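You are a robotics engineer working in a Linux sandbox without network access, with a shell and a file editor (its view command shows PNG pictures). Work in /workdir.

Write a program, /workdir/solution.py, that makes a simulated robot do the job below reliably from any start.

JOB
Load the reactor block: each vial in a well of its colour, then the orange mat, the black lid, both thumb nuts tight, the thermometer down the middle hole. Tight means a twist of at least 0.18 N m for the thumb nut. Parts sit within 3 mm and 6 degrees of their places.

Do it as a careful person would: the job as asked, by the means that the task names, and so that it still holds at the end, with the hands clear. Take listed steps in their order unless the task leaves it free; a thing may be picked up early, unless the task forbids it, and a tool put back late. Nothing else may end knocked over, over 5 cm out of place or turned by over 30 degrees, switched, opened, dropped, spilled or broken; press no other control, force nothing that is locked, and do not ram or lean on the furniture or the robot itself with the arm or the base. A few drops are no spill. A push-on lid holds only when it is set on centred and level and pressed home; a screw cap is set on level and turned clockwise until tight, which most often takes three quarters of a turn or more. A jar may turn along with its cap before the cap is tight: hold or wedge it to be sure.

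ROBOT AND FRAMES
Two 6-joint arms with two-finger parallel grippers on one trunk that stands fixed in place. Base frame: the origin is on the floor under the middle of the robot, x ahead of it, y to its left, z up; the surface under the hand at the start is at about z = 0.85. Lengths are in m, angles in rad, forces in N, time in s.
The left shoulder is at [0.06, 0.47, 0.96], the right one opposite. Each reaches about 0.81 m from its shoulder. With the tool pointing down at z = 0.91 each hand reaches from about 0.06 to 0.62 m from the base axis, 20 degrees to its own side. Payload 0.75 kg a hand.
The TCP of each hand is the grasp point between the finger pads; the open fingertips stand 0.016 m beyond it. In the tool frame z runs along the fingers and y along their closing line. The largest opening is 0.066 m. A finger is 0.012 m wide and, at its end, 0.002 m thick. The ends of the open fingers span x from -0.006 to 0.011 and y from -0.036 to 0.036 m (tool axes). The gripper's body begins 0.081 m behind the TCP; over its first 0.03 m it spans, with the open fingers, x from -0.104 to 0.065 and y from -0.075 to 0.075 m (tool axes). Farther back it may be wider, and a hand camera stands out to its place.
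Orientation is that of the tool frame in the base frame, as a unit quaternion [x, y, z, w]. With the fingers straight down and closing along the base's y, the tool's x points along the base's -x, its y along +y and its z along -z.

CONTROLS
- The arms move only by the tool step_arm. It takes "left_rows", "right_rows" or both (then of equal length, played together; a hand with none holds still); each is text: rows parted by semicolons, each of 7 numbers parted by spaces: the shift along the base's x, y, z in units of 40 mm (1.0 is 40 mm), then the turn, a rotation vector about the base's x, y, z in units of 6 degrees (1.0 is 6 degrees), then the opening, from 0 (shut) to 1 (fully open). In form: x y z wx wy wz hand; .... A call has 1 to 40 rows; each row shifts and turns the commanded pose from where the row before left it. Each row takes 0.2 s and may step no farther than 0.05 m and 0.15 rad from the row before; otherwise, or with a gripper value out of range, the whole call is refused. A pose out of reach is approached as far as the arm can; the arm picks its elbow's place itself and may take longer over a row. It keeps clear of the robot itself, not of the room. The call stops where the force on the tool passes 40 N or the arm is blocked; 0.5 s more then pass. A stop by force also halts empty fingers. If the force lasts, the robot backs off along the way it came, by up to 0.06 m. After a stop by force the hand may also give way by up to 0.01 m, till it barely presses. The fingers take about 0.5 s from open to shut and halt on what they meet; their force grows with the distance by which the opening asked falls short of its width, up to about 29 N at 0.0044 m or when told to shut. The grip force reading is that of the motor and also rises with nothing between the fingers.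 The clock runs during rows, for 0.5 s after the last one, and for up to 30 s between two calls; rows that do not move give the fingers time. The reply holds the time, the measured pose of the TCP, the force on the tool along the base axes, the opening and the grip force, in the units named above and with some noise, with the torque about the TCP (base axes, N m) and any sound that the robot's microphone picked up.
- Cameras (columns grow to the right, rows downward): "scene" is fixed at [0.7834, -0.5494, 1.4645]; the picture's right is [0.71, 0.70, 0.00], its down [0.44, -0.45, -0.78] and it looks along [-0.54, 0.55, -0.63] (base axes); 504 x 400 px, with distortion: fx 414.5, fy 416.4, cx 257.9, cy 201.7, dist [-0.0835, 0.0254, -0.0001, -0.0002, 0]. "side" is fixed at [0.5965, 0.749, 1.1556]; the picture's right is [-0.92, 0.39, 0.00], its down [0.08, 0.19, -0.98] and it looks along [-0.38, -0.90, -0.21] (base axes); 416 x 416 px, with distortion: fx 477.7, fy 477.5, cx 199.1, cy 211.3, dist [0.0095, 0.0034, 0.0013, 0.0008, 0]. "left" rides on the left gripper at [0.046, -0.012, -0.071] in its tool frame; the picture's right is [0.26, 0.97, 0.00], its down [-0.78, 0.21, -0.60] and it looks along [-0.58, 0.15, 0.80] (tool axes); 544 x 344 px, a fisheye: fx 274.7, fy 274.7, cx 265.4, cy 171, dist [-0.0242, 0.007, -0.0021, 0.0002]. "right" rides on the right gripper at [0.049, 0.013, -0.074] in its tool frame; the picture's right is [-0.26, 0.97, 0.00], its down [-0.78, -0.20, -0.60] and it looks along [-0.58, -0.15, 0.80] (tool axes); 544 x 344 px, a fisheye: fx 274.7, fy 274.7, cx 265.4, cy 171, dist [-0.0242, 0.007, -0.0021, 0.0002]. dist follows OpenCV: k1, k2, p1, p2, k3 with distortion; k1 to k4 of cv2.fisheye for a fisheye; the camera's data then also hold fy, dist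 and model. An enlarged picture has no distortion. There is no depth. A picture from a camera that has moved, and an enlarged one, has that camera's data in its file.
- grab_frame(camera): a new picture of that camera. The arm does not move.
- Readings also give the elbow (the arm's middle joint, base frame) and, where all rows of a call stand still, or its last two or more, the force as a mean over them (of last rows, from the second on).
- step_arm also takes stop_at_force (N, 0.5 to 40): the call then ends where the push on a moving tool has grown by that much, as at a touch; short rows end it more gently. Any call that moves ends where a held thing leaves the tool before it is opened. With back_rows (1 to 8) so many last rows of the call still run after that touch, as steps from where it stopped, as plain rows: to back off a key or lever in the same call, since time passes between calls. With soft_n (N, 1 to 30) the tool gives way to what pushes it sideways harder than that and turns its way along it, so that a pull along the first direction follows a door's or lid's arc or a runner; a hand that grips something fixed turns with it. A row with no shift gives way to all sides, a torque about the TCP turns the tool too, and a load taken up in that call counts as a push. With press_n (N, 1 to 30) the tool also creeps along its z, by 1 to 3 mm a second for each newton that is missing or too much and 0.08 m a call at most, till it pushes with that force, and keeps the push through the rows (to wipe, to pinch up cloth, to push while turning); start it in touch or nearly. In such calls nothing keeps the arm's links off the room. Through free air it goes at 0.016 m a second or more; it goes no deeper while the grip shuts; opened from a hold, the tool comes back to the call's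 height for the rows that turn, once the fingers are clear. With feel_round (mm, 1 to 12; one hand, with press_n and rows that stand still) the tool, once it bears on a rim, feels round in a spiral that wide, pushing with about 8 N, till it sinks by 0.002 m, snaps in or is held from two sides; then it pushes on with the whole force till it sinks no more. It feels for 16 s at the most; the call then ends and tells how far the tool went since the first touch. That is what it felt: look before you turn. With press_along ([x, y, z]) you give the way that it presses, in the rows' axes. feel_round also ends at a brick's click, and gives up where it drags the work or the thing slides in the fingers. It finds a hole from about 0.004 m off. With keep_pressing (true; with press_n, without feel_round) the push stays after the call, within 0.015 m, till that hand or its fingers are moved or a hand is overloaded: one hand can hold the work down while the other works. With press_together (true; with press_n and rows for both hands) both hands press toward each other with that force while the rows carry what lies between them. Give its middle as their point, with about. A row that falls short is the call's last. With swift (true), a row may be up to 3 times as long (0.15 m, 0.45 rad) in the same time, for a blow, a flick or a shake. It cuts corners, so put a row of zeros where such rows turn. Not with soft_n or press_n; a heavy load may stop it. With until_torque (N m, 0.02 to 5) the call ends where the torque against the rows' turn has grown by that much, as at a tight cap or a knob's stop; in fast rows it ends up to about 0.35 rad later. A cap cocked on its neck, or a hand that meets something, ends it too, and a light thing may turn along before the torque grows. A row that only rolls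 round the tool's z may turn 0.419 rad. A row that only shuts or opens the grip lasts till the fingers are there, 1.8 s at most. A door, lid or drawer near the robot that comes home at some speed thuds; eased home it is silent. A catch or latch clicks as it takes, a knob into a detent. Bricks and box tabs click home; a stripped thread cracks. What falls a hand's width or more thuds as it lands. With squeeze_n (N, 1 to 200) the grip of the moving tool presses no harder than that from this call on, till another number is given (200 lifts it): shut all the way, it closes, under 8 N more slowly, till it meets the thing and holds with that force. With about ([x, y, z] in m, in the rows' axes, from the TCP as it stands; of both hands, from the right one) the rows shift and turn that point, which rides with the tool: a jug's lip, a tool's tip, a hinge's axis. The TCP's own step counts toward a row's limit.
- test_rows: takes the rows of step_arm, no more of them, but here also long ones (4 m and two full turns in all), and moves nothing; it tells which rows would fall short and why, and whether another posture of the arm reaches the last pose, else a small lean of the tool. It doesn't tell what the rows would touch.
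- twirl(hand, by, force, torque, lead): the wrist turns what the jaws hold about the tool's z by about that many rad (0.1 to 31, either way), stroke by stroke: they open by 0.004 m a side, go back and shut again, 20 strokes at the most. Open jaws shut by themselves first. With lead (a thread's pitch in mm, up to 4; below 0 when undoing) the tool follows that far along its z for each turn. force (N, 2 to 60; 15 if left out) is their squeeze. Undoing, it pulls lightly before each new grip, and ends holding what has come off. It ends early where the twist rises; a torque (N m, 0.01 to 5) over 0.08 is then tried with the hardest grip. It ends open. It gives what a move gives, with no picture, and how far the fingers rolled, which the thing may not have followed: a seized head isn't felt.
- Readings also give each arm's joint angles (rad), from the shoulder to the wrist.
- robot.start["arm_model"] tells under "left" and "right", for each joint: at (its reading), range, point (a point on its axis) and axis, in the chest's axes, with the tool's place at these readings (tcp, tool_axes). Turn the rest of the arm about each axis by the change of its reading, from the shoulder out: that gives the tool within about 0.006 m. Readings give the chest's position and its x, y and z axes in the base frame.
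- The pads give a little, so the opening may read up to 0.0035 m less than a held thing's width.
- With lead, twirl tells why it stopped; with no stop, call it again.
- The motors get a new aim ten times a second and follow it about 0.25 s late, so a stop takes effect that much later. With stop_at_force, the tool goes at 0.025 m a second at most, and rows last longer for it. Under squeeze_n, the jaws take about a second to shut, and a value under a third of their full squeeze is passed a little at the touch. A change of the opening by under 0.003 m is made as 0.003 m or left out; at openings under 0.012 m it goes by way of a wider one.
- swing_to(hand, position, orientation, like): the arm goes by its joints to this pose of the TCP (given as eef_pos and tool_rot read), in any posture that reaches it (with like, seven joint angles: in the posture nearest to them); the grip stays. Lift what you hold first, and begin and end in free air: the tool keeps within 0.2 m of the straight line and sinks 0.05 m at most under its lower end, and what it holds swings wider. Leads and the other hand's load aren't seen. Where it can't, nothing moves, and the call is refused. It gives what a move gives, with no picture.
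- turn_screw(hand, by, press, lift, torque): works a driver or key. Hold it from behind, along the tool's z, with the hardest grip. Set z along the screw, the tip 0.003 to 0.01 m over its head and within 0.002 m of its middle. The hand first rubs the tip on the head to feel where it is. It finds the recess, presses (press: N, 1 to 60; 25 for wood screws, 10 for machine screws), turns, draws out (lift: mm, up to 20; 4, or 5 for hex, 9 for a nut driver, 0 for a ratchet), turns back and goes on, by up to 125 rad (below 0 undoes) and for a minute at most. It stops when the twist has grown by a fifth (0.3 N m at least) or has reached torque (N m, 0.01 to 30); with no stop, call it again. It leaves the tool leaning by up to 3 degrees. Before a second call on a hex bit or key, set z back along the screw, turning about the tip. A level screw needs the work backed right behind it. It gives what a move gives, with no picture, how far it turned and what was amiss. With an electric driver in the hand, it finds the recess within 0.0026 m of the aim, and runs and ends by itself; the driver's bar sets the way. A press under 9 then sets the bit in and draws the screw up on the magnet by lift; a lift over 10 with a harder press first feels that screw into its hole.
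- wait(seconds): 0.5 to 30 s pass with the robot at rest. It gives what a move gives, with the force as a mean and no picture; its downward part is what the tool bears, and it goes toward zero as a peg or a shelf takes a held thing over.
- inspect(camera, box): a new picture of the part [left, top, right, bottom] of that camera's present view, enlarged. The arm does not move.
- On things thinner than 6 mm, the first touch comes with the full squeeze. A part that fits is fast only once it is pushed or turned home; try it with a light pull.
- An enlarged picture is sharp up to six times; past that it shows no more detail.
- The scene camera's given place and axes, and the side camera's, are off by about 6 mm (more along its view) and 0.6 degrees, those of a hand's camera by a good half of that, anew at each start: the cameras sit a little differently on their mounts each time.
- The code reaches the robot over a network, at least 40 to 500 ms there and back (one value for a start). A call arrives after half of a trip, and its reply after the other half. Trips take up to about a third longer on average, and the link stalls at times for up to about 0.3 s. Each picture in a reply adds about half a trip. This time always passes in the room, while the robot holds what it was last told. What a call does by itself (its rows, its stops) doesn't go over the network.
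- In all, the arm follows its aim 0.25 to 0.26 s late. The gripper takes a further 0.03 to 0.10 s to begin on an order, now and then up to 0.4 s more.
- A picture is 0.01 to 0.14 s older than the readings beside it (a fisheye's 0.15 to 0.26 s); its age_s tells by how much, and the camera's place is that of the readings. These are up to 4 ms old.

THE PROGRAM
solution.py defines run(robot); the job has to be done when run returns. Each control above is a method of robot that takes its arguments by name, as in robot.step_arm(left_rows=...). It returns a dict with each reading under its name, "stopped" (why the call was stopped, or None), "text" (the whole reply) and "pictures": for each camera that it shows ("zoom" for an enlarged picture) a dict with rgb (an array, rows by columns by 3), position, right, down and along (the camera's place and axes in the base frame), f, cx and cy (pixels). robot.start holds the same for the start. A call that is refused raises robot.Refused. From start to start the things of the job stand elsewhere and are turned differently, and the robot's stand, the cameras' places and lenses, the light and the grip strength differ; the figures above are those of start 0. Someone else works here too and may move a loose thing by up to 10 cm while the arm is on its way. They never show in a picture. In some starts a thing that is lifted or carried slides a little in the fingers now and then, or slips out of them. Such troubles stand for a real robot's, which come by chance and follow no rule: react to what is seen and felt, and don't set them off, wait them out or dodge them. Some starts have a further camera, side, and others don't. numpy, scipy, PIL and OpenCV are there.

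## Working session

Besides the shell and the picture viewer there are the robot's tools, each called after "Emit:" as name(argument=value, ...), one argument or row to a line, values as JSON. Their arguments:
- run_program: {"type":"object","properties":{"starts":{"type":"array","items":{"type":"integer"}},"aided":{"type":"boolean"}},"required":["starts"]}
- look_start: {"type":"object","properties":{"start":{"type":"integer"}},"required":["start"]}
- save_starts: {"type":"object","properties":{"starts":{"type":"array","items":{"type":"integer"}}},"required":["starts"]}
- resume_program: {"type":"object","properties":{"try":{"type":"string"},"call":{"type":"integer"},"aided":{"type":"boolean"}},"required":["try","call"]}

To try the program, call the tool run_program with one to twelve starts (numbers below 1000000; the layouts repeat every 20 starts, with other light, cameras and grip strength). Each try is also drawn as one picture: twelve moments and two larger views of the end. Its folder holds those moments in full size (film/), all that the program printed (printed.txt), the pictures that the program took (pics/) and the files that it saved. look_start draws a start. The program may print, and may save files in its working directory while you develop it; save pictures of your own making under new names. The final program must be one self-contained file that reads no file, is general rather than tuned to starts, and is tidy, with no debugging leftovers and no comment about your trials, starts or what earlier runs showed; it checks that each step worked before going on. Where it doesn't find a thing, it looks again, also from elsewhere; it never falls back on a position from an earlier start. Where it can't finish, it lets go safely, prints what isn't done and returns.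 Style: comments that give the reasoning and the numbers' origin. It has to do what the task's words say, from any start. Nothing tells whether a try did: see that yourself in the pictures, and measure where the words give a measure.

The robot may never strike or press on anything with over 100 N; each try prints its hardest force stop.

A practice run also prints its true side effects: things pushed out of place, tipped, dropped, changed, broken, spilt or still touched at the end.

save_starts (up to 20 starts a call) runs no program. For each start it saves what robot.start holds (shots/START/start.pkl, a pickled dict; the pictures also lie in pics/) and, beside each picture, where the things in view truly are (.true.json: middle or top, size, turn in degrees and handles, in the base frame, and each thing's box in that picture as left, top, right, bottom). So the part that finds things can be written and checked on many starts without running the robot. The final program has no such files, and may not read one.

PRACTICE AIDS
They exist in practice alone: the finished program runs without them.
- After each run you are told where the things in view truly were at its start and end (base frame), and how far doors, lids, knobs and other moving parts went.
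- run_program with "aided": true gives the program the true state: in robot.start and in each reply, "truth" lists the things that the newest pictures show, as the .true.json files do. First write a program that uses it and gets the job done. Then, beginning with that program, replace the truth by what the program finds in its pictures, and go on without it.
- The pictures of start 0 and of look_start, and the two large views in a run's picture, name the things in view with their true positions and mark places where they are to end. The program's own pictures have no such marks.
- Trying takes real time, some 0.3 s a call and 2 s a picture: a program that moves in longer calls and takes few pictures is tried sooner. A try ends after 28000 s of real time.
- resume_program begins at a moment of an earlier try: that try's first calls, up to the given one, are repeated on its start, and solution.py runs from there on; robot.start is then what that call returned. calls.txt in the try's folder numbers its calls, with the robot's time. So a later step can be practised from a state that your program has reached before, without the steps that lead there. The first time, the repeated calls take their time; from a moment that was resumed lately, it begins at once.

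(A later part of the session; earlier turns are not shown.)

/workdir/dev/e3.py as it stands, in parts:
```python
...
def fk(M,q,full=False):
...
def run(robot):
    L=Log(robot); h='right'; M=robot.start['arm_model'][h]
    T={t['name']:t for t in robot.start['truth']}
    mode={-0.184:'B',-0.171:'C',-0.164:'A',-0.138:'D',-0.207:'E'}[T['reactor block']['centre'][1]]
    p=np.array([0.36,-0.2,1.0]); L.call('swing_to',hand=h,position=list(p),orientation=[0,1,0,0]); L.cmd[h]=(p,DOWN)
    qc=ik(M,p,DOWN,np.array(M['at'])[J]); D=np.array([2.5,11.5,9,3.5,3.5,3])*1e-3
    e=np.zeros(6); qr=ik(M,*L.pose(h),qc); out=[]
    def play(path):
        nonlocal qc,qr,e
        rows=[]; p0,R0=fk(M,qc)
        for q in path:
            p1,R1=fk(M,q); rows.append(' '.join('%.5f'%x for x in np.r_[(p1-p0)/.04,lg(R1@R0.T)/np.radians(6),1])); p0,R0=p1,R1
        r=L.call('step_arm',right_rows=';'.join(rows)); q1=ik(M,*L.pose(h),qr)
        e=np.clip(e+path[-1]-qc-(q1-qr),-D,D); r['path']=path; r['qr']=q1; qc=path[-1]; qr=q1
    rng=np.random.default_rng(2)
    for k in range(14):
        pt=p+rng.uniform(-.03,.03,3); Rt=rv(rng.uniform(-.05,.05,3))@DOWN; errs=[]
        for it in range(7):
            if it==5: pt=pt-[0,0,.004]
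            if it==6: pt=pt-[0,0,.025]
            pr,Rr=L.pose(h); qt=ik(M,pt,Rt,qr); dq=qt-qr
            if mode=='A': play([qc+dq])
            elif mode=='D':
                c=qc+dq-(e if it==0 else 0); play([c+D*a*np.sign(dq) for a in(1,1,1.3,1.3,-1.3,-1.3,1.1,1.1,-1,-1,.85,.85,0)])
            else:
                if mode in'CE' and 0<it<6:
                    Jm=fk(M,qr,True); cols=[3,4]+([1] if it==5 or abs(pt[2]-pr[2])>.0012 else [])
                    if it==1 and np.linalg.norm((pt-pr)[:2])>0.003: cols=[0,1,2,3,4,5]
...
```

Emit:
run_program(
  starts=[0,3,8,15,4],
  aided=true,
)

```text
start 0: the program crashed; ended at 20 s after 16 calls; force stops 0; side effects: none; picture: runs/006_start0/film.png
truly, at the start (base frame, m): reactor block middle [0.391, -0.184, 0.891], turned -84.0 degrees; red vial middle [0.433, -0.032, 0.872], turned 105.0 degrees; yellow vial middle [0.329, 0.196, 0.872], turned 158.0 degrees; green vial middle [0.268, -0.027, 0.872], turned -74.0 degrees; blue vial middle [0.259, 0.208, 0.872], turned 115.0 degrees; purple vial middle [0.349, -0.034, 0.872], turned -95.0 degrees; blue vial middle [0.301, 0.055, 0.876], turned 138.0 degrees; purple vial middle [0.247, 0.04, 0.872], turned 89.0 degrees; red vial middle [0.283, 0.161, 0.872], turned -157.0 degrees; yellow vial middle [0.258, 0.119, 0.872], turned 40.0 degrees; green vial middle [0.477, 0.232, 0.872], turned 76.0 degrees; seal mat middle [0.504, -0.164, 0.862], turned -85.0 degrees; reactor lid middle [0.275, -0.179, 0.865], turned -80.0 degrees; thermometer middle [0.469, 0.097, 0.904], turned -90.0 degrees; thumb nut middle [0.354, 0.098, 0.876], turned -144.0 degrees; thumb nut middle [0.356, 0.148, 0.858], turned 16.0 degrees
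truly, at the end (base frame, m): reactor block middle [0.391, -0.184, 0.891], turned -84.0 degrees; red vial middle [0.433, -0.032, 0.872], turned 105.0 degrees; yellow vial middle [0.329, 0.196, 0.872], turned 158.0 degrees; green vial middle [0.268, -0.027, 0.872], turned -74.0 degrees; blue vial middle [0.259, 0.208, 0.872], turned 115.0 degrees; purple vial middle [0.349, -0.034, 0.872], turned -95.0 degrees; blue vial middle [0.301, 0.055, 0.876], turned 138.0 degrees; purple vial middle [0.247, 0.04, 0.872], turned 89.0 degrees; red vial middle [0.283, 0.161, 0.872], turned -157.0 degrees; yellow vial middle [0.258, 0.119, 0.872], turned 40.0 degrees; green vial middle [0.477, 0.232, 0.872], turned 76.0 degrees; seal mat middle [0.504, -0.164, 0.862], turned -85.0 degrees; reactor lid middle [0.275, -0.179, 0.865], turned -80.0 degrees; thermometer middle [0.469, 0.097, 0.904], turned -90.0 degrees; thumb nut middle [0.354, 0.098, 0.876], turned -144.0 degrees; thumb nut middle [0.356, 0.148, 0.858], turned 16.0 degrees
Traceback (most recent call last):
  File "solution.py", line 79, in run
    play([c+s*D]*2+([c+s*D,c+s*D,c] if mode=='E' else []))
    ~~~~^^^^^^^^^^^^^^^^^^^^^^^^^^^^^^^^^^^^^^^^^^^^^^^^^^
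  File "solution.py", line 60, in play
    r=L.call('step_arm',right_rows=';'.join(rows)); q1=ik(M,*L.pose(h),qr)
  File "solution.py", line 11, in call
    t=time.time(); r=getattr(s.r,name)(**k); r['real']=time.time()-t
                     ~~~~~~~~~~~~~~~~~^^^^^
Refused: row 1 steps farther than a row can; nothing moved

start 3: the program crashed; ended at 18 s after 16 calls; force stops 0; side effects: none; picture: runs/006_start3/film.png
truly, at the start (base frame, m): reactor block middle [0.378, -0.171, 0.891], turned -90.0 degrees; red vial middle [0.479, 0.148, 0.872], turned 160.0 degrees; yellow vial middle [0.379, 0.237, 0.872], turned 109.0 degrees; green vial middle [0.412, -0.034, 0.872], turned -28.0 degrees; blue vial middle [0.259, 0.048, 0.872], turned 127.0 degrees; purple vial middle [0.391, 0.193, 0.872], turned 156.0 degrees; blue vial middle [0.427, 0.055, 0.876], turned 163.0 degrees; purple vial middle [0.353, -0.042, 0.872], turned -80.0 degrees; red vial middle [0.468, -0.041, 0.872], turned 171.0 degrees; yellow vial middle [0.386, 0.154, 0.872], turned 3.0 degrees; green vial middle [0.441, 0.146, 0.872], turned -24.0 degrees; seal mat middle [0.473, -0.173, 0.862], turned -96.0 degrees; reactor lid middle [0.278, -0.155, 0.865], turned -92.0 degrees; thermometer middle [0.469, 0.097, 0.904], turned -90.0 degrees; thumb nut middle [0.269, 0.151, 0.858], turned 95.0 degrees; thumb nut middle [0.325, 0.158, 0.858], turned -33.0 degrees
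truly, at the end (base frame, m): reactor block middle [0.378, -0.171, 0.891], turned -90.0 degrees; red vial middle [0.479, 0.148, 0.872], turned 160.0 degrees; yellow vial middle [0.379, 0.237, 0.872], turned 109.0 degrees; green vial middle [0.412, -0.034, 0.872], turned -28.0 degrees; blue vial middle [0.259, 0.048, 0.872], turned 127.0 degrees; purple vial middle [0.391, 0.193, 0.872], turned 156.0 degrees; blue vial middle [0.427, 0.055, 0.876], turned 163.0 degrees; purple vial middle [0.353, -0.042, 0.872], turned -80.0 degrees; red vial middle [0.468, -0.041, 0.872], turned 171.0 degrees; yellow vial middle [0.386, 0.154, 0.872], turned 3.0 degrees; green vial middle [0.441, 0.146, 0.872], turned -24.0 degrees; seal mat middle [0.473, -0.173, 0.862], turned -96.0 degrees; reactor lid middle [0.278, -0.155, 0.865], turned -92.0 degrees; thermometer middle [0.469, 0.097, 0.904], turned -90.0 degrees; thumb nut middle [0.269, 0.151, 0.858], turned 95.0 degrees; thumb nut middle [0.325, 0.158, 0.858], turned -33.0 degrees
Traceback (most recent call last):
  File "solution.py", line 79, in run
    play([c+s*D]*2+([c+s*D,c+s*D,c] if mode=='E' else []))
    ~~~~^^^^^^^^^^^^^^^^^^^^^^^^^^^^^^^^^^^^^^^^^^^^^^^^^^
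  File "solution.py", line 60, in play
    r=L.call('step_arm',right_rows=';'.join(rows)); q1=ik(M,*L.pose(h),qr)
  File "solution.py", line 11, in call
    t=time.time(); r=getattr(s.r,name)(**k); r['real']=time.time()-t
                     ~~~~~~~~~~~~~~~~~^^^^^
Refused: row 1 steps farther than a row can; nothing moved

start 8: the program crashed; ended at 25 s after 30 calls; force stops 0; side effects: none; picture: runs/006_start8/film.png
truly, at the start (base frame, m): reactor block middle [0.382, -0.164, 0.891], turned -89.0 degrees; red vial middle [0.36, 0.156, 0.872], turned 152.0 degrees; yellow vial middle [0.441, -0.079, 0.872], turned 128.0 degrees; green vial middle [0.412, 0.173, 0.872], turned 83.0 degrees; blue vial middle [0.302, 0.148, 0.872], turned 173.0 degrees; purple vial middle [0.419, 0.241, 0.872], turned -124.0 degrees; blue vial middle [0.248, 0.022, 0.872], turned 122.0 degrees; purple vial middle [0.246, -0.027, 0.872], turned -73.0 degrees; red vial middle [0.419, -0.034, 0.872], turned 23.0 degrees; yellow vial middle [0.324, 0.214, 0.872], turned 28.0 degrees; green vial middle [0.458, 0.187, 0.872], turned -121.0 degrees; seal mat middle [0.496, -0.228, 0.862], turned -90.0 degrees; reactor lid middle [0.265, -0.16, 0.865], turned -95.0 degrees; thermometer middle [0.469, 0.097, 0.904], turned -90.0 degrees; thumb nut middle [0.297, -0.042, 0.858], turned -26.0 degrees; thumb nut middle [0.372, 0.057, 0.876], turned -132.0 degrees
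truly, at the end (base frame, m): reactor block middle [0.382, -0.164, 0.891], turned -89.0 degrees; red vial middle [0.36, 0.156, 0.872], turned 152.0 degrees; yellow vial middle [0.441, -0.079, 0.872], turned 128.0 degrees; green vial middle [0.412, 0.173, 0.872], turned 83.0 degrees; blue vial middle [0.302, 0.148, 0.872], turned 173.0 degrees; purple vial middle [0.419, 0.241, 0.872], turned -124.0 degrees; blue vial middle [0.248, 0.022, 0.872], turned 122.0 degrees; purple vial middle [0.246, -0.027, 0.872], turned -73.0 degrees; red vial middle [0.419, -0.034, 0.872], turned 23.0 degrees; yellow vial middle [0.324, 0.214, 0.872], turned 28.0 degrees; green vial middle [0.458, 0.187, 0.872], turned -121.0 degrees; seal mat middle [0.496, -0.228, 0.862], turned -90.0 degrees; reactor lid middle [0.265, -0.16, 0.865], turned -95.0 degrees; thermometer middle [0.469, 0.097, 0.904], turned -90.0 degrees; thumb nut middle [0.297, -0.042, 0.858], turned -26.0 degrees; thumb nut middle [0.372, 0.057, 0.876], turned -132.0 degrees
Traceback (most recent call last):
  File "solution.py", line 69, in run
    if mode=='A': play([qc+dq])
                  ~~~~^^^^^^^^^
  File "solution.py", line 60, in play
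    r=L.call('step_arm',right_rows=';'.join(rows)); q1=ik(M,*L.pose(h),qr)
  File "solution.py", line 11, in call
    t=time.time(); r=getattr(s.r,name)(**k); r['real']=time.time()-t
                     ~~~~~~~~~~~~~~~~~^^^^^
Refused: row 1 steps farther than a row can; nothing moved

start 15: the program crashed; ended at 49 s after 16 calls; force stops 0; side effects: none; picture: runs/006_start15/film.png
truly, at the start (base frame, m): reactor block middle [0.397, -0.138, 0.891], turned -84.0 degrees; red vial middle [0.372, 0.246, 0.872], turned 180.0 degrees; yellow vial middle [0.443, 0.25, 0.872], turned 75.0 degrees; green vial middle [0.42, 0.215, 0.872], turned 178.0 degrees; blue vial middle [0.247, 0.224, 0.872], turned -31.0 degrees; purple vial middle [0.471, 0.214, 0.872], turned 65.0 degrees; blue vial middle [0.313, 0.007, 0.872], turned -167.0 degrees; purple vial middle [0.317, 0.198, 0.872], turned 142.0 degrees; red vial middle [0.248, 0.075, 0.872], turned -78.0 degrees; yellow vial middle [0.375, 0.201, 0.872], turned 99.0 degrees; green vial middle [0.25, -0.011, 0.872], turned -2.0 degrees; seal mat middle [0.497, -0.203, 0.862], turned -96.0 degrees; reactor lid middle [0.286, -0.203, 0.865], turned -105.0 degrees; thermometer middle [0.469, 0.147, 0.904], turned -90.0 degrees; thumb nut middle [0.356, 0.099, 0.876], turned -176.0 degrees; thumb nut middle [0.411, 0.005, 0.858], turned 126.0 degrees
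truly, at the end (base frame, m): reactor block middle [0.397, -0.138, 0.891], turned -84.0 degrees; red vial middle [0.372, 0.246, 0.872], turned 180.0 degrees; yellow vial middle [0.443, 0.25, 0.872], turned 75.0 degrees; green vial middle [0.42, 0.215, 0.872], turned 178.0 degrees; blue vial middle [0.247, 0.224, 0.872], turned -31.0 degrees; purple vial middle [0.471, 0.214, 0.872], turned 65.0 degrees; blue vial middle [0.313, 0.007, 0.872], turned -167.0 degrees; purple vial middle [0.317, 0.198, 0.872], turned 142.0 degrees; red vial middle [0.248, 0.075, 0.872], turned -78.0 degrees; yellow vial middle [0.375, 0.201, 0.872], turned 99.0 degrees; green vial middle [0.25, -0.011, 0.872], turned -2.0 degrees; seal mat middle [0.497, -0.203, 0.862], turned -96.0 degrees; reactor lid middle [0.286, -0.203, 0.865], turned -105.0 degrees; thermometer middle [0.469, 0.147, 0.904], turned -90.0 degrees; thumb nut middle [0.356, 0.099, 0.876], turned -176.0 degrees; thumb nut middle [0.411, 0.005, 0.858], turned 126.0 degrees
Traceback (most recent call last):
  File "solution.py", line 71, in run
    c=qc+dq-(e if it==0 else 0); play([c+D*a*np.sign(dq) for a in(1,1,1.3,1.3,-1.3,-1.3,1.1,1.1,-1,-1,.85,.85,0)])
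                                 ~~~~^^^^^^^^^^^^^^^^^^^^^^^^^^^^^^^^^^^^^^^^^^^^^^^^^^^^^^^^^^^^^^^^^^^^^^^^^^^^^
  File "solution.py", line 60, in play
    r=L.call('step_arm',right_rows=';'.join(rows)); q1=ik(M,*L.pose(h),qr)
  File "solution.py", line 11, in call
    t=time.time(); r=getattr(s.r,name)(**k); r['real']=time.time()-t
                     ~~~~~~~~~~~~~~~~~^^^^^
Refused: row 1 steps farther than a row can; nothing moved

start 4: the program crashed; ended at 25 s after 16 calls; force stops 0; side effects: none; picture: runs/006_start4/film.png
truly, at the start (base frame, m): reactor block middle [0.453, -0.207, 0.891], turned -89.0 degrees; red vial middle [0.412, -0.047, 0.872], turned -109.0 degrees; yellow vial middle [0.374, 0.196, 0.872], turned 13.0 degrees; green vial middle [0.497, 0.151, 0.872], turned -88.0 degrees; blue vial middle [0.294, 0.12, 0.872], turned 134.0 degrees; purple vial middle [0.343, -0.074, 0.872], turned 32.0 degrees; blue vial middle [0.502, 0.187, 0.872], turned 76.0 degrees; purple vial middle [0.294, 0.194, 0.872], turned -145.0 degrees; red vial middle [0.465, 0.175, 0.872], turned -101.0 degrees; yellow vial middle [0.381, 0.154, 0.872], turned 60.0 degrees; green vial middle [0.311, 0.069, 0.872], turned -52.0 degrees; seal mat middle [0.539, -0.164, 0.862], turned -88.0 degrees; reactor lid middle [0.327, -0.245, 0.865], turned -84.0 degrees; thermometer middle [0.519, 0.097, 0.904], turned -90.0 degrees; thumb nut middle [0.531, -0.062, 0.873], turned -107.0 degrees; thumb nut middle [0.366, 0.102, 0.876], turned 70.0 degrees
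truly, at the end (base frame, m): reactor block middle [0.453, -0.207, 0.891], turned -89.0 degrees; red vial middle [0.412, -0.047, 0.872], turned -109.0 degrees; yellow vial middle [0.374, 0.196, 0.872], turned 13.0 degrees; green vial middle [0.497, 0.151, 0.872], turned -88.0 degrees; blue vial middle [0.294, 0.12, 0.872], turned 134.0 degrees; purple vial middle [0.343, -0.074, 0.872], turned 32.0 degrees; blue vial middle [0.502, 0.187, 0.872], turned 76.0 degrees; purple vial middle [0.294, 0.194, 0.872], turned -145.0 degrees; red vial middle [0.465, 0.175, 0.872], turned -101.0 degrees; yellow vial middle [0.381, 0.154, 0.872], turned 60.0 degrees; green vial middle [0.311, 0.069, 0.872], turned -52.0 degrees; seal mat middle [0.539, -0.164, 0.862], turned -88.0 degrees; reactor lid middle [0.327, -0.245, 0.865], turned -84.0 degrees; thermometer middle [0.519, 0.097, 0.904], turned -90.0 degrees; thumb nut middle [0.531, -0.062, 0.873], turned -107.0 degrees; thumb nut middle [0.366, 0.102, 0.876], turned 70.0 degrees
Traceback (most recent call last):
  File "solution.py", line 79, in run
    play([c+s*D]*2+([c+s*D,c+s*D,c] if mode=='E' else []))
    ~~~~^^^^^^^^^^^^^^^^^^^^^^^^^^^^^^^^^^^^^^^^^^^^^^^^^^
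  File "solution.py", line 60, in play
    r=L.call('step_arm',right_rows=';'.join(rows)); q1=ik(M,*L.pose(h),qr)
  File "solution.py", line 11, in call
    t=time.time(); r=getattr(s.r,name)(**k); r['real']=time.time()-t
                     ~~~~~~~~~~~~~~~~~^^^^^
Refused: row 1 steps farther than a row can; nothing moved
```

```bash
cd /workdir; sed -i 's/pt=p+rng.uniform(-.03,.03,3)/pt=p+[0,0,-.02*k]*0+rng.uniform(-.012,.012,3)-[0,0,.004*k]/; s/\[0,0,-.02\*k\]\*0+//; s/pt-\[0,0,.025\]/pt-[0,0,.018]/; s/range(14)/range(11)/' dev/e3.py; sed -i 's/p=np.array(\[0.36,-0.2,1.0\]); L.call/p=np.array([0.30,-0.08,1.0]); L.call/' dev/e3.py
python3 - <<'E'
s=open('/workdir/dev/e3.py').read()
s=s.replace("""        for q in path:
""","""        path=[qc+(path[0]-qc)/2]*int(np.linalg.norm(fk(M,path[0])[0]-p0)>0.03)+list(path)
        for q in path:
""")
open('/workdir/dev/e3.py','w').write(s)
E
cat dev/base.py dev/e3.py > solution.py; grep -n "pt=p" dev/e3.py
```

```text
33:        pt=p+rng.uniform(-.012,.012,3)-[0,0,.004*k]; Rt=rv(rng.uniform(-.05,.05,3))@DOWN; errs=[]
35:            if it==5: pt=pt-[0,0,.004]
36:            if it==6: pt=pt-[0,0,.018]
```

Emit:
run_program(
  starts=[0,3,15,4],
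  aided=true,
)

```text
start 0: the program ran to its end; ended at 105 s after 78 calls; force stops 0; side effects: none; picture: runs/007_start0/film.png
truly, at the start (base frame, m): reactor block middle [0.391, -0.184, 0.891], turned -84.0 degrees; red vial middle [0.433, -0.032, 0.872], turned 105.0 degrees; yellow vial middle [0.329, 0.196, 0.872], turned 158.0 degrees; green vial middle [0.268, -0.027, 0.872], turned -74.0 degrees; blue vial middle [0.259, 0.208, 0.872], turned 115.0 degrees; purple vial middle [0.349, -0.034, 0.872], turned -95.0 degrees; blue vial middle [0.301, 0.055, 0.876], turned 138.0 degrees; purple vial middle [0.247, 0.04, 0.872], turned 89.0 degrees; red vial middle [0.283, 0.161, 0.872], turned -157.0 degrees; yellow vial middle [0.258, 0.119, 0.872], turned 40.0 degrees; green vial middle [0.477, 0.232, 0.872], turned 76.0 degrees; seal mat middle [0.504, -0.164, 0.862], turned -85.0 degrees; reactor lid middle [0.275, -0.179, 0.865], turned -80.0 degrees; thermometer middle [0.469, 0.097, 0.904], turned -90.0 degrees; thumb nut middle [0.354, 0.098, 0.876], turned -144.0 degrees; thumb nut middle [0.356, 0.148, 0.858], turned 16.0 degrees
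truly, at the end (base frame, m): reactor block middle [0.391, -0.184, 0.891], turned -84.0 degrees; red vial middle [0.433, -0.032, 0.872], turned 105.0 degrees; yellow vial middle [0.329, 0.196, 0.872], turned 158.0 degrees; green vial middle [0.268, -0.027, 0.872], turned -74.0 degrees; blue vial middle [0.259, 0.208, 0.872], turned 115.0 degrees; purple vial middle [0.349, -0.034, 0.872], turned -95.0 degrees; blue vial middle [0.301, 0.055, 0.876], turned 138.0 degrees; purple vial middle [0.247, 0.04, 0.872], turned 89.0 degrees; red vial middle [0.283, 0.161, 0.872], turned -157.0 degrees; yellow vial middle [0.258, 0.119, 0.872], turned 40.0 degrees; green vial middle [0.477, 0.232, 0.872], turned 76.0 degrees; seal mat middle [0.504, -0.164, 0.862], turned -85.0 degrees; reactor lid middle [0.275, -0.179, 0.865], turned -80.0 degrees; thermometer middle [0.469, 0.097, 0.904], turned -90.0 degrees; thumb nut middle [0.354, 0.098, 0.876], turned -144.0 degrees; thumb nut middle [0.356, 0.148, 0.858], turned 16.0 degrees
B hor rms [2.03 1.9  1.18 1.08 0.91 1.23 1.57] max [3.81 3.43 1.86 2.12 2.29 2.21 2.99] z [2.95 1.44 0.87 1.41 0.68 1.75 1.84]

start 3: the program ran to its end; ended at 92 s after 78 calls; force stops 0; side effects: none; picture: runs/007_start3/film.png
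truly, at the start (base frame, m): reactor block middle [0.378, -0.171, 0.891], turned -90.0 degrees; red vial middle [0.479, 0.148, 0.872], turned 160.0 degrees; yellow vial middle [0.379, 0.237, 0.872], turned 109.0 degrees; green vial middle [0.412, -0.034, 0.872], turned -28.0 degrees; blue vial middle [0.259, 0.048, 0.872], turned 127.0 degrees; purple vial middle [0.391, 0.193, 0.872], turned 156.0 degrees; blue vial middle [0.427, 0.055, 0.876], turned 163.0 degrees; purple vial middle [0.353, -0.042, 0.872], turned -80.0 degrees; red vial middle [0.468, -0.041, 0.872], turned 171.0 degrees; yellow vial middle [0.386, 0.154, 0.872], turned 3.0 degrees; green vial middle [0.441, 0.146, 0.872], turned -24.0 degrees; seal mat middle [0.473, -0.173, 0.862], turned -96.0 degrees; reactor lid middle [0.278, -0.155, 0.865], turned -92.0 degrees; thermometer middle [0.469, 0.097, 0.904], turned -90.0 degrees; thumb nut middle [0.269, 0.151, 0.858], turned 95.0 degrees; thumb nut middle [0.325, 0.158, 0.858], turned -33.0 degrees
truly, at the end (base frame, m): reactor block middle [0.378, -0.171, 0.891], turned -90.0 degrees; red vial middle [0.479, 0.148, 0.872], turned 160.0 degrees; yellow vial middle [0.379, 0.237, 0.872], turned 109.0 degrees; green vial middle [0.412, -0.034, 0.872], turned -28.0 degrees; blue vial middle [0.259, 0.048, 0.872], turned 127.0 degrees; purple vial middle [0.391, 0.193, 0.872], turned 156.0 degrees; blue vial middle [0.427, 0.055, 0.876], turned 163.0 degrees; purple vial middle [0.353, -0.042, 0.872], turned -80.0 degrees; red vial middle [0.468, -0.041, 0.872], turned 171.0 degrees; yellow vial middle [0.386, 0.154, 0.872], turned 3.0 degrees; green vial middle [0.441, 0.146, 0.872], turned -24.0 degrees; seal mat middle [0.473,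 -0.173, 0.862], turned -96.0 degrees; reactor lid middle [0.278, -0.155, 0.865], turned -92.0 degrees; thermometer middle [0.469, 0.097, 0.904], turned -90.0 degrees; thumb nut middle [0.269, 0.151, 0.858], turned 95.0 degrees; thumb nut middle [0.325, 0.158, 0.858], turned -33.0 degrees
C hor rms [1.48 0.76 0.52 0.6  0.78 0.85 1.06] max [3.05 1.4  1.04 1.01 1.61 1.92 1.85] z [2.95 1.2  0.95 0.95 1.27 1.78 1.52]

start 15: the program ran to its end; ended at 262 s after 78 calls; force stops 0; side effects: none; picture: runs/007_start15/film.png
truly, at the start (base frame, m): reactor block middle [0.397, -0.138, 0.891], turned -84.0 degrees; red vial middle [0.372, 0.246, 0.872], turned 180.0 degrees; yellow vial middle [0.443, 0.25, 0.872], turned 75.0 degrees; green vial middle [0.42, 0.215, 0.872], turned 178.0 degrees; blue vial middle [0.247, 0.224, 0.872], turned -31.0 degrees; purple vial middle [0.471, 0.214, 0.872], turned 65.0 degrees; blue vial middle [0.313, 0.007, 0.872], turned -167.0 degrees; purple vial middle [0.317, 0.198, 0.872], turned 142.0 degrees; red vial middle [0.248, 0.075, 0.872], turned -78.0 degrees; yellow vial middle [0.375, 0.201, 0.872], turned 99.0 degrees; green vial middle [0.25, -0.011, 0.872], turned -2.0 degrees; seal mat middle [0.497, -0.203, 0.862], turned -96.0 degrees; reactor lid middle [0.286, -0.203, 0.865], turned -105.0 degrees; thermometer middle [0.469, 0.147, 0.904], turned -90.0 degrees; thumb nut middle [0.356, 0.099, 0.876], turned -176.0 degrees; thumb nut middle [0.411, 0.005, 0.858], turned 126.0 degrees
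truly, at the end (base frame, m): reactor block middle [0.397, -0.138, 0.891], turned -84.0 degrees; red vial middle [0.372, 0.246, 0.872], turned 180.0 degrees; yellow vial middle [0.443, 0.25, 0.872], turned 75.0 degrees; green vial middle [0.42, 0.215, 0.872], turned 178.0 degrees; blue vial middle [0.247, 0.224, 0.872], turned -31.0 degrees; purple vial middle [0.471, 0.214, 0.872], turned 65.0 degrees; blue vial middle [0.313, 0.007, 0.872], turned -167.0 degrees; purple vial middle [0.317, 0.198, 0.872], turned 142.0 degrees; red vial middle [0.248, 0.075, 0.872], turned -78.0 degrees; yellow vial middle [0.375, 0.201, 0.872], turned 99.0 degrees; green vial middle [0.25, -0.011, 0.872], turned -2.0 degrees; seal mat middle [0.497, -0.203, 0.862], turned -96.0 degrees; reactor lid middle [0.286, -0.203, 0.865], turned -105.0 degrees; thermometer middle [0.469, 0.147, 0.904], turned -90.0 degrees; thumb nut middle [0.356, 0.099, 0.876], turned -176.0 degrees; thumb nut middle [0.411, 0.005, 0.858], turned 126.0 degrees
D hor rms [0.98 1.22 1.11 1.02 0.84 1.06 0.87] max [1.42 1.92 1.8  1.44 1.74 1.74 1.67] z [5.27 1.36 1.62 0.86 1.14 1.25 1.42]

start 4: the program ran to its end; ended at 134 s after 78 calls; force stops 0; side effects: none; picture: runs/007_start4/film.png
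truly, at the start (base frame, m): reactor block middle [0.453, -0.207, 0.891], turned -89.0 degrees; red vial middle [0.412, -0.047, 0.872], turned -109.0 degrees; yellow vial middle [0.374, 0.196, 0.872], turned 13.0 degrees; green vial middle [0.497, 0.151, 0.872], turned -88.0 degrees; blue vial middle [0.294, 0.12, 0.872], turned 134.0 degrees; purple vial middle [0.343, -0.074, 0.872], turned 32.0 degrees; blue vial middle [0.502, 0.187, 0.872], turned 76.0 degrees; purple vial middle [0.294, 0.194, 0.872], turned -145.0 degrees; red vial middle [0.465, 0.175, 0.872], turned -101.0 degrees; yellow vial middle [0.381, 0.154, 0.872], turned 60.0 degrees; green vial middle [0.311, 0.069, 0.872], turned -52.0 degrees; seal mat middle [0.539, -0.164, 0.862], turned -88.0 degrees; reactor lid middle [0.327, -0.245, 0.865], turned -84.0 degrees; thermometer middle [0.519, 0.097, 0.904], turned -90.0 degrees; thumb nut middle [0.531, -0.062, 0.873], turned -107.0 degrees; thumb nut middle [0.366, 0.102, 0.876], turned 70.0 degrees
truly, at the end (base frame, m): reactor block middle [0.453, -0.207, 0.891], turned -89.0 degrees; red vial middle [0.412, -0.047, 0.872], turned -109.0 degrees; yellow vial middle [0.374, 0.196, 0.872], turned 13.0 degrees; green vial middle [0.497, 0.151, 0.872], turned -88.0 degrees; blue vial middle [0.294, 0.12, 0.872], turned 134.0 degrees; purple vial middle [0.343, -0.074, 0.872], turned 32.0 degrees; blue vial middle [0.502, 0.187, 0.872], turned 76.0 degrees; purple vial middle [0.294, 0.194, 0.872], turned -145.0 degrees; red vial middle [0.465, 0.175, 0.872], turned -101.0 degrees; yellow vial middle [0.381, 0.154, 0.872], turned 60.0 degrees; green vial middle [0.311, 0.069, 0.872], turned -52.0 degrees; seal mat middle [0.539,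 -0.164, 0.862], turned -88.0 degrees; reactor lid middle [0.327, -0.245, 0.865], turned -84.0 degrees; thermometer middle [0.519, 0.097, 0.904], turned -90.0 degrees; thumb nut middle [0.531, -0.062, 0.873], turned -107.0 degrees; thumb nut middle [0.366, 0.102, 0.876], turned 70.0 degrees
E hor rms [1.9  0.72 0.69 0.81 0.76 0.82 1.31] max [3.56 1.12 1.32 1.52 1.35 1.47 1.72] z [2.46 2.17 1.6  1.   1.25 2.95 3.58]
```

```bash
cd /workdir; ls; ls dev runs v | head -100
```

```text
dev
pics
runs
shots
solution.py
start0
v
dev:
a1.py
a2.py
a3.py
a4.py
a5.py
a6.py
a7.py
a8.py
a9.py
base.py
cal1.pkl
e1.py
e2.py
e3.py
mont.py
montage.py
plot.py
vis0.py

runs:
002_start19
003_start0
004_start0
004_start15
004_start3
004_start8
005_start0
005_start13
005_start5
006_start0
006_start15
006_start3
006_start4
006_start8
007_start0
007_start15
007_start3
007_start4

v:
a.png
b.png
scene0.png
scene1.png
scene2.png
scene3.png
scene4.png
```

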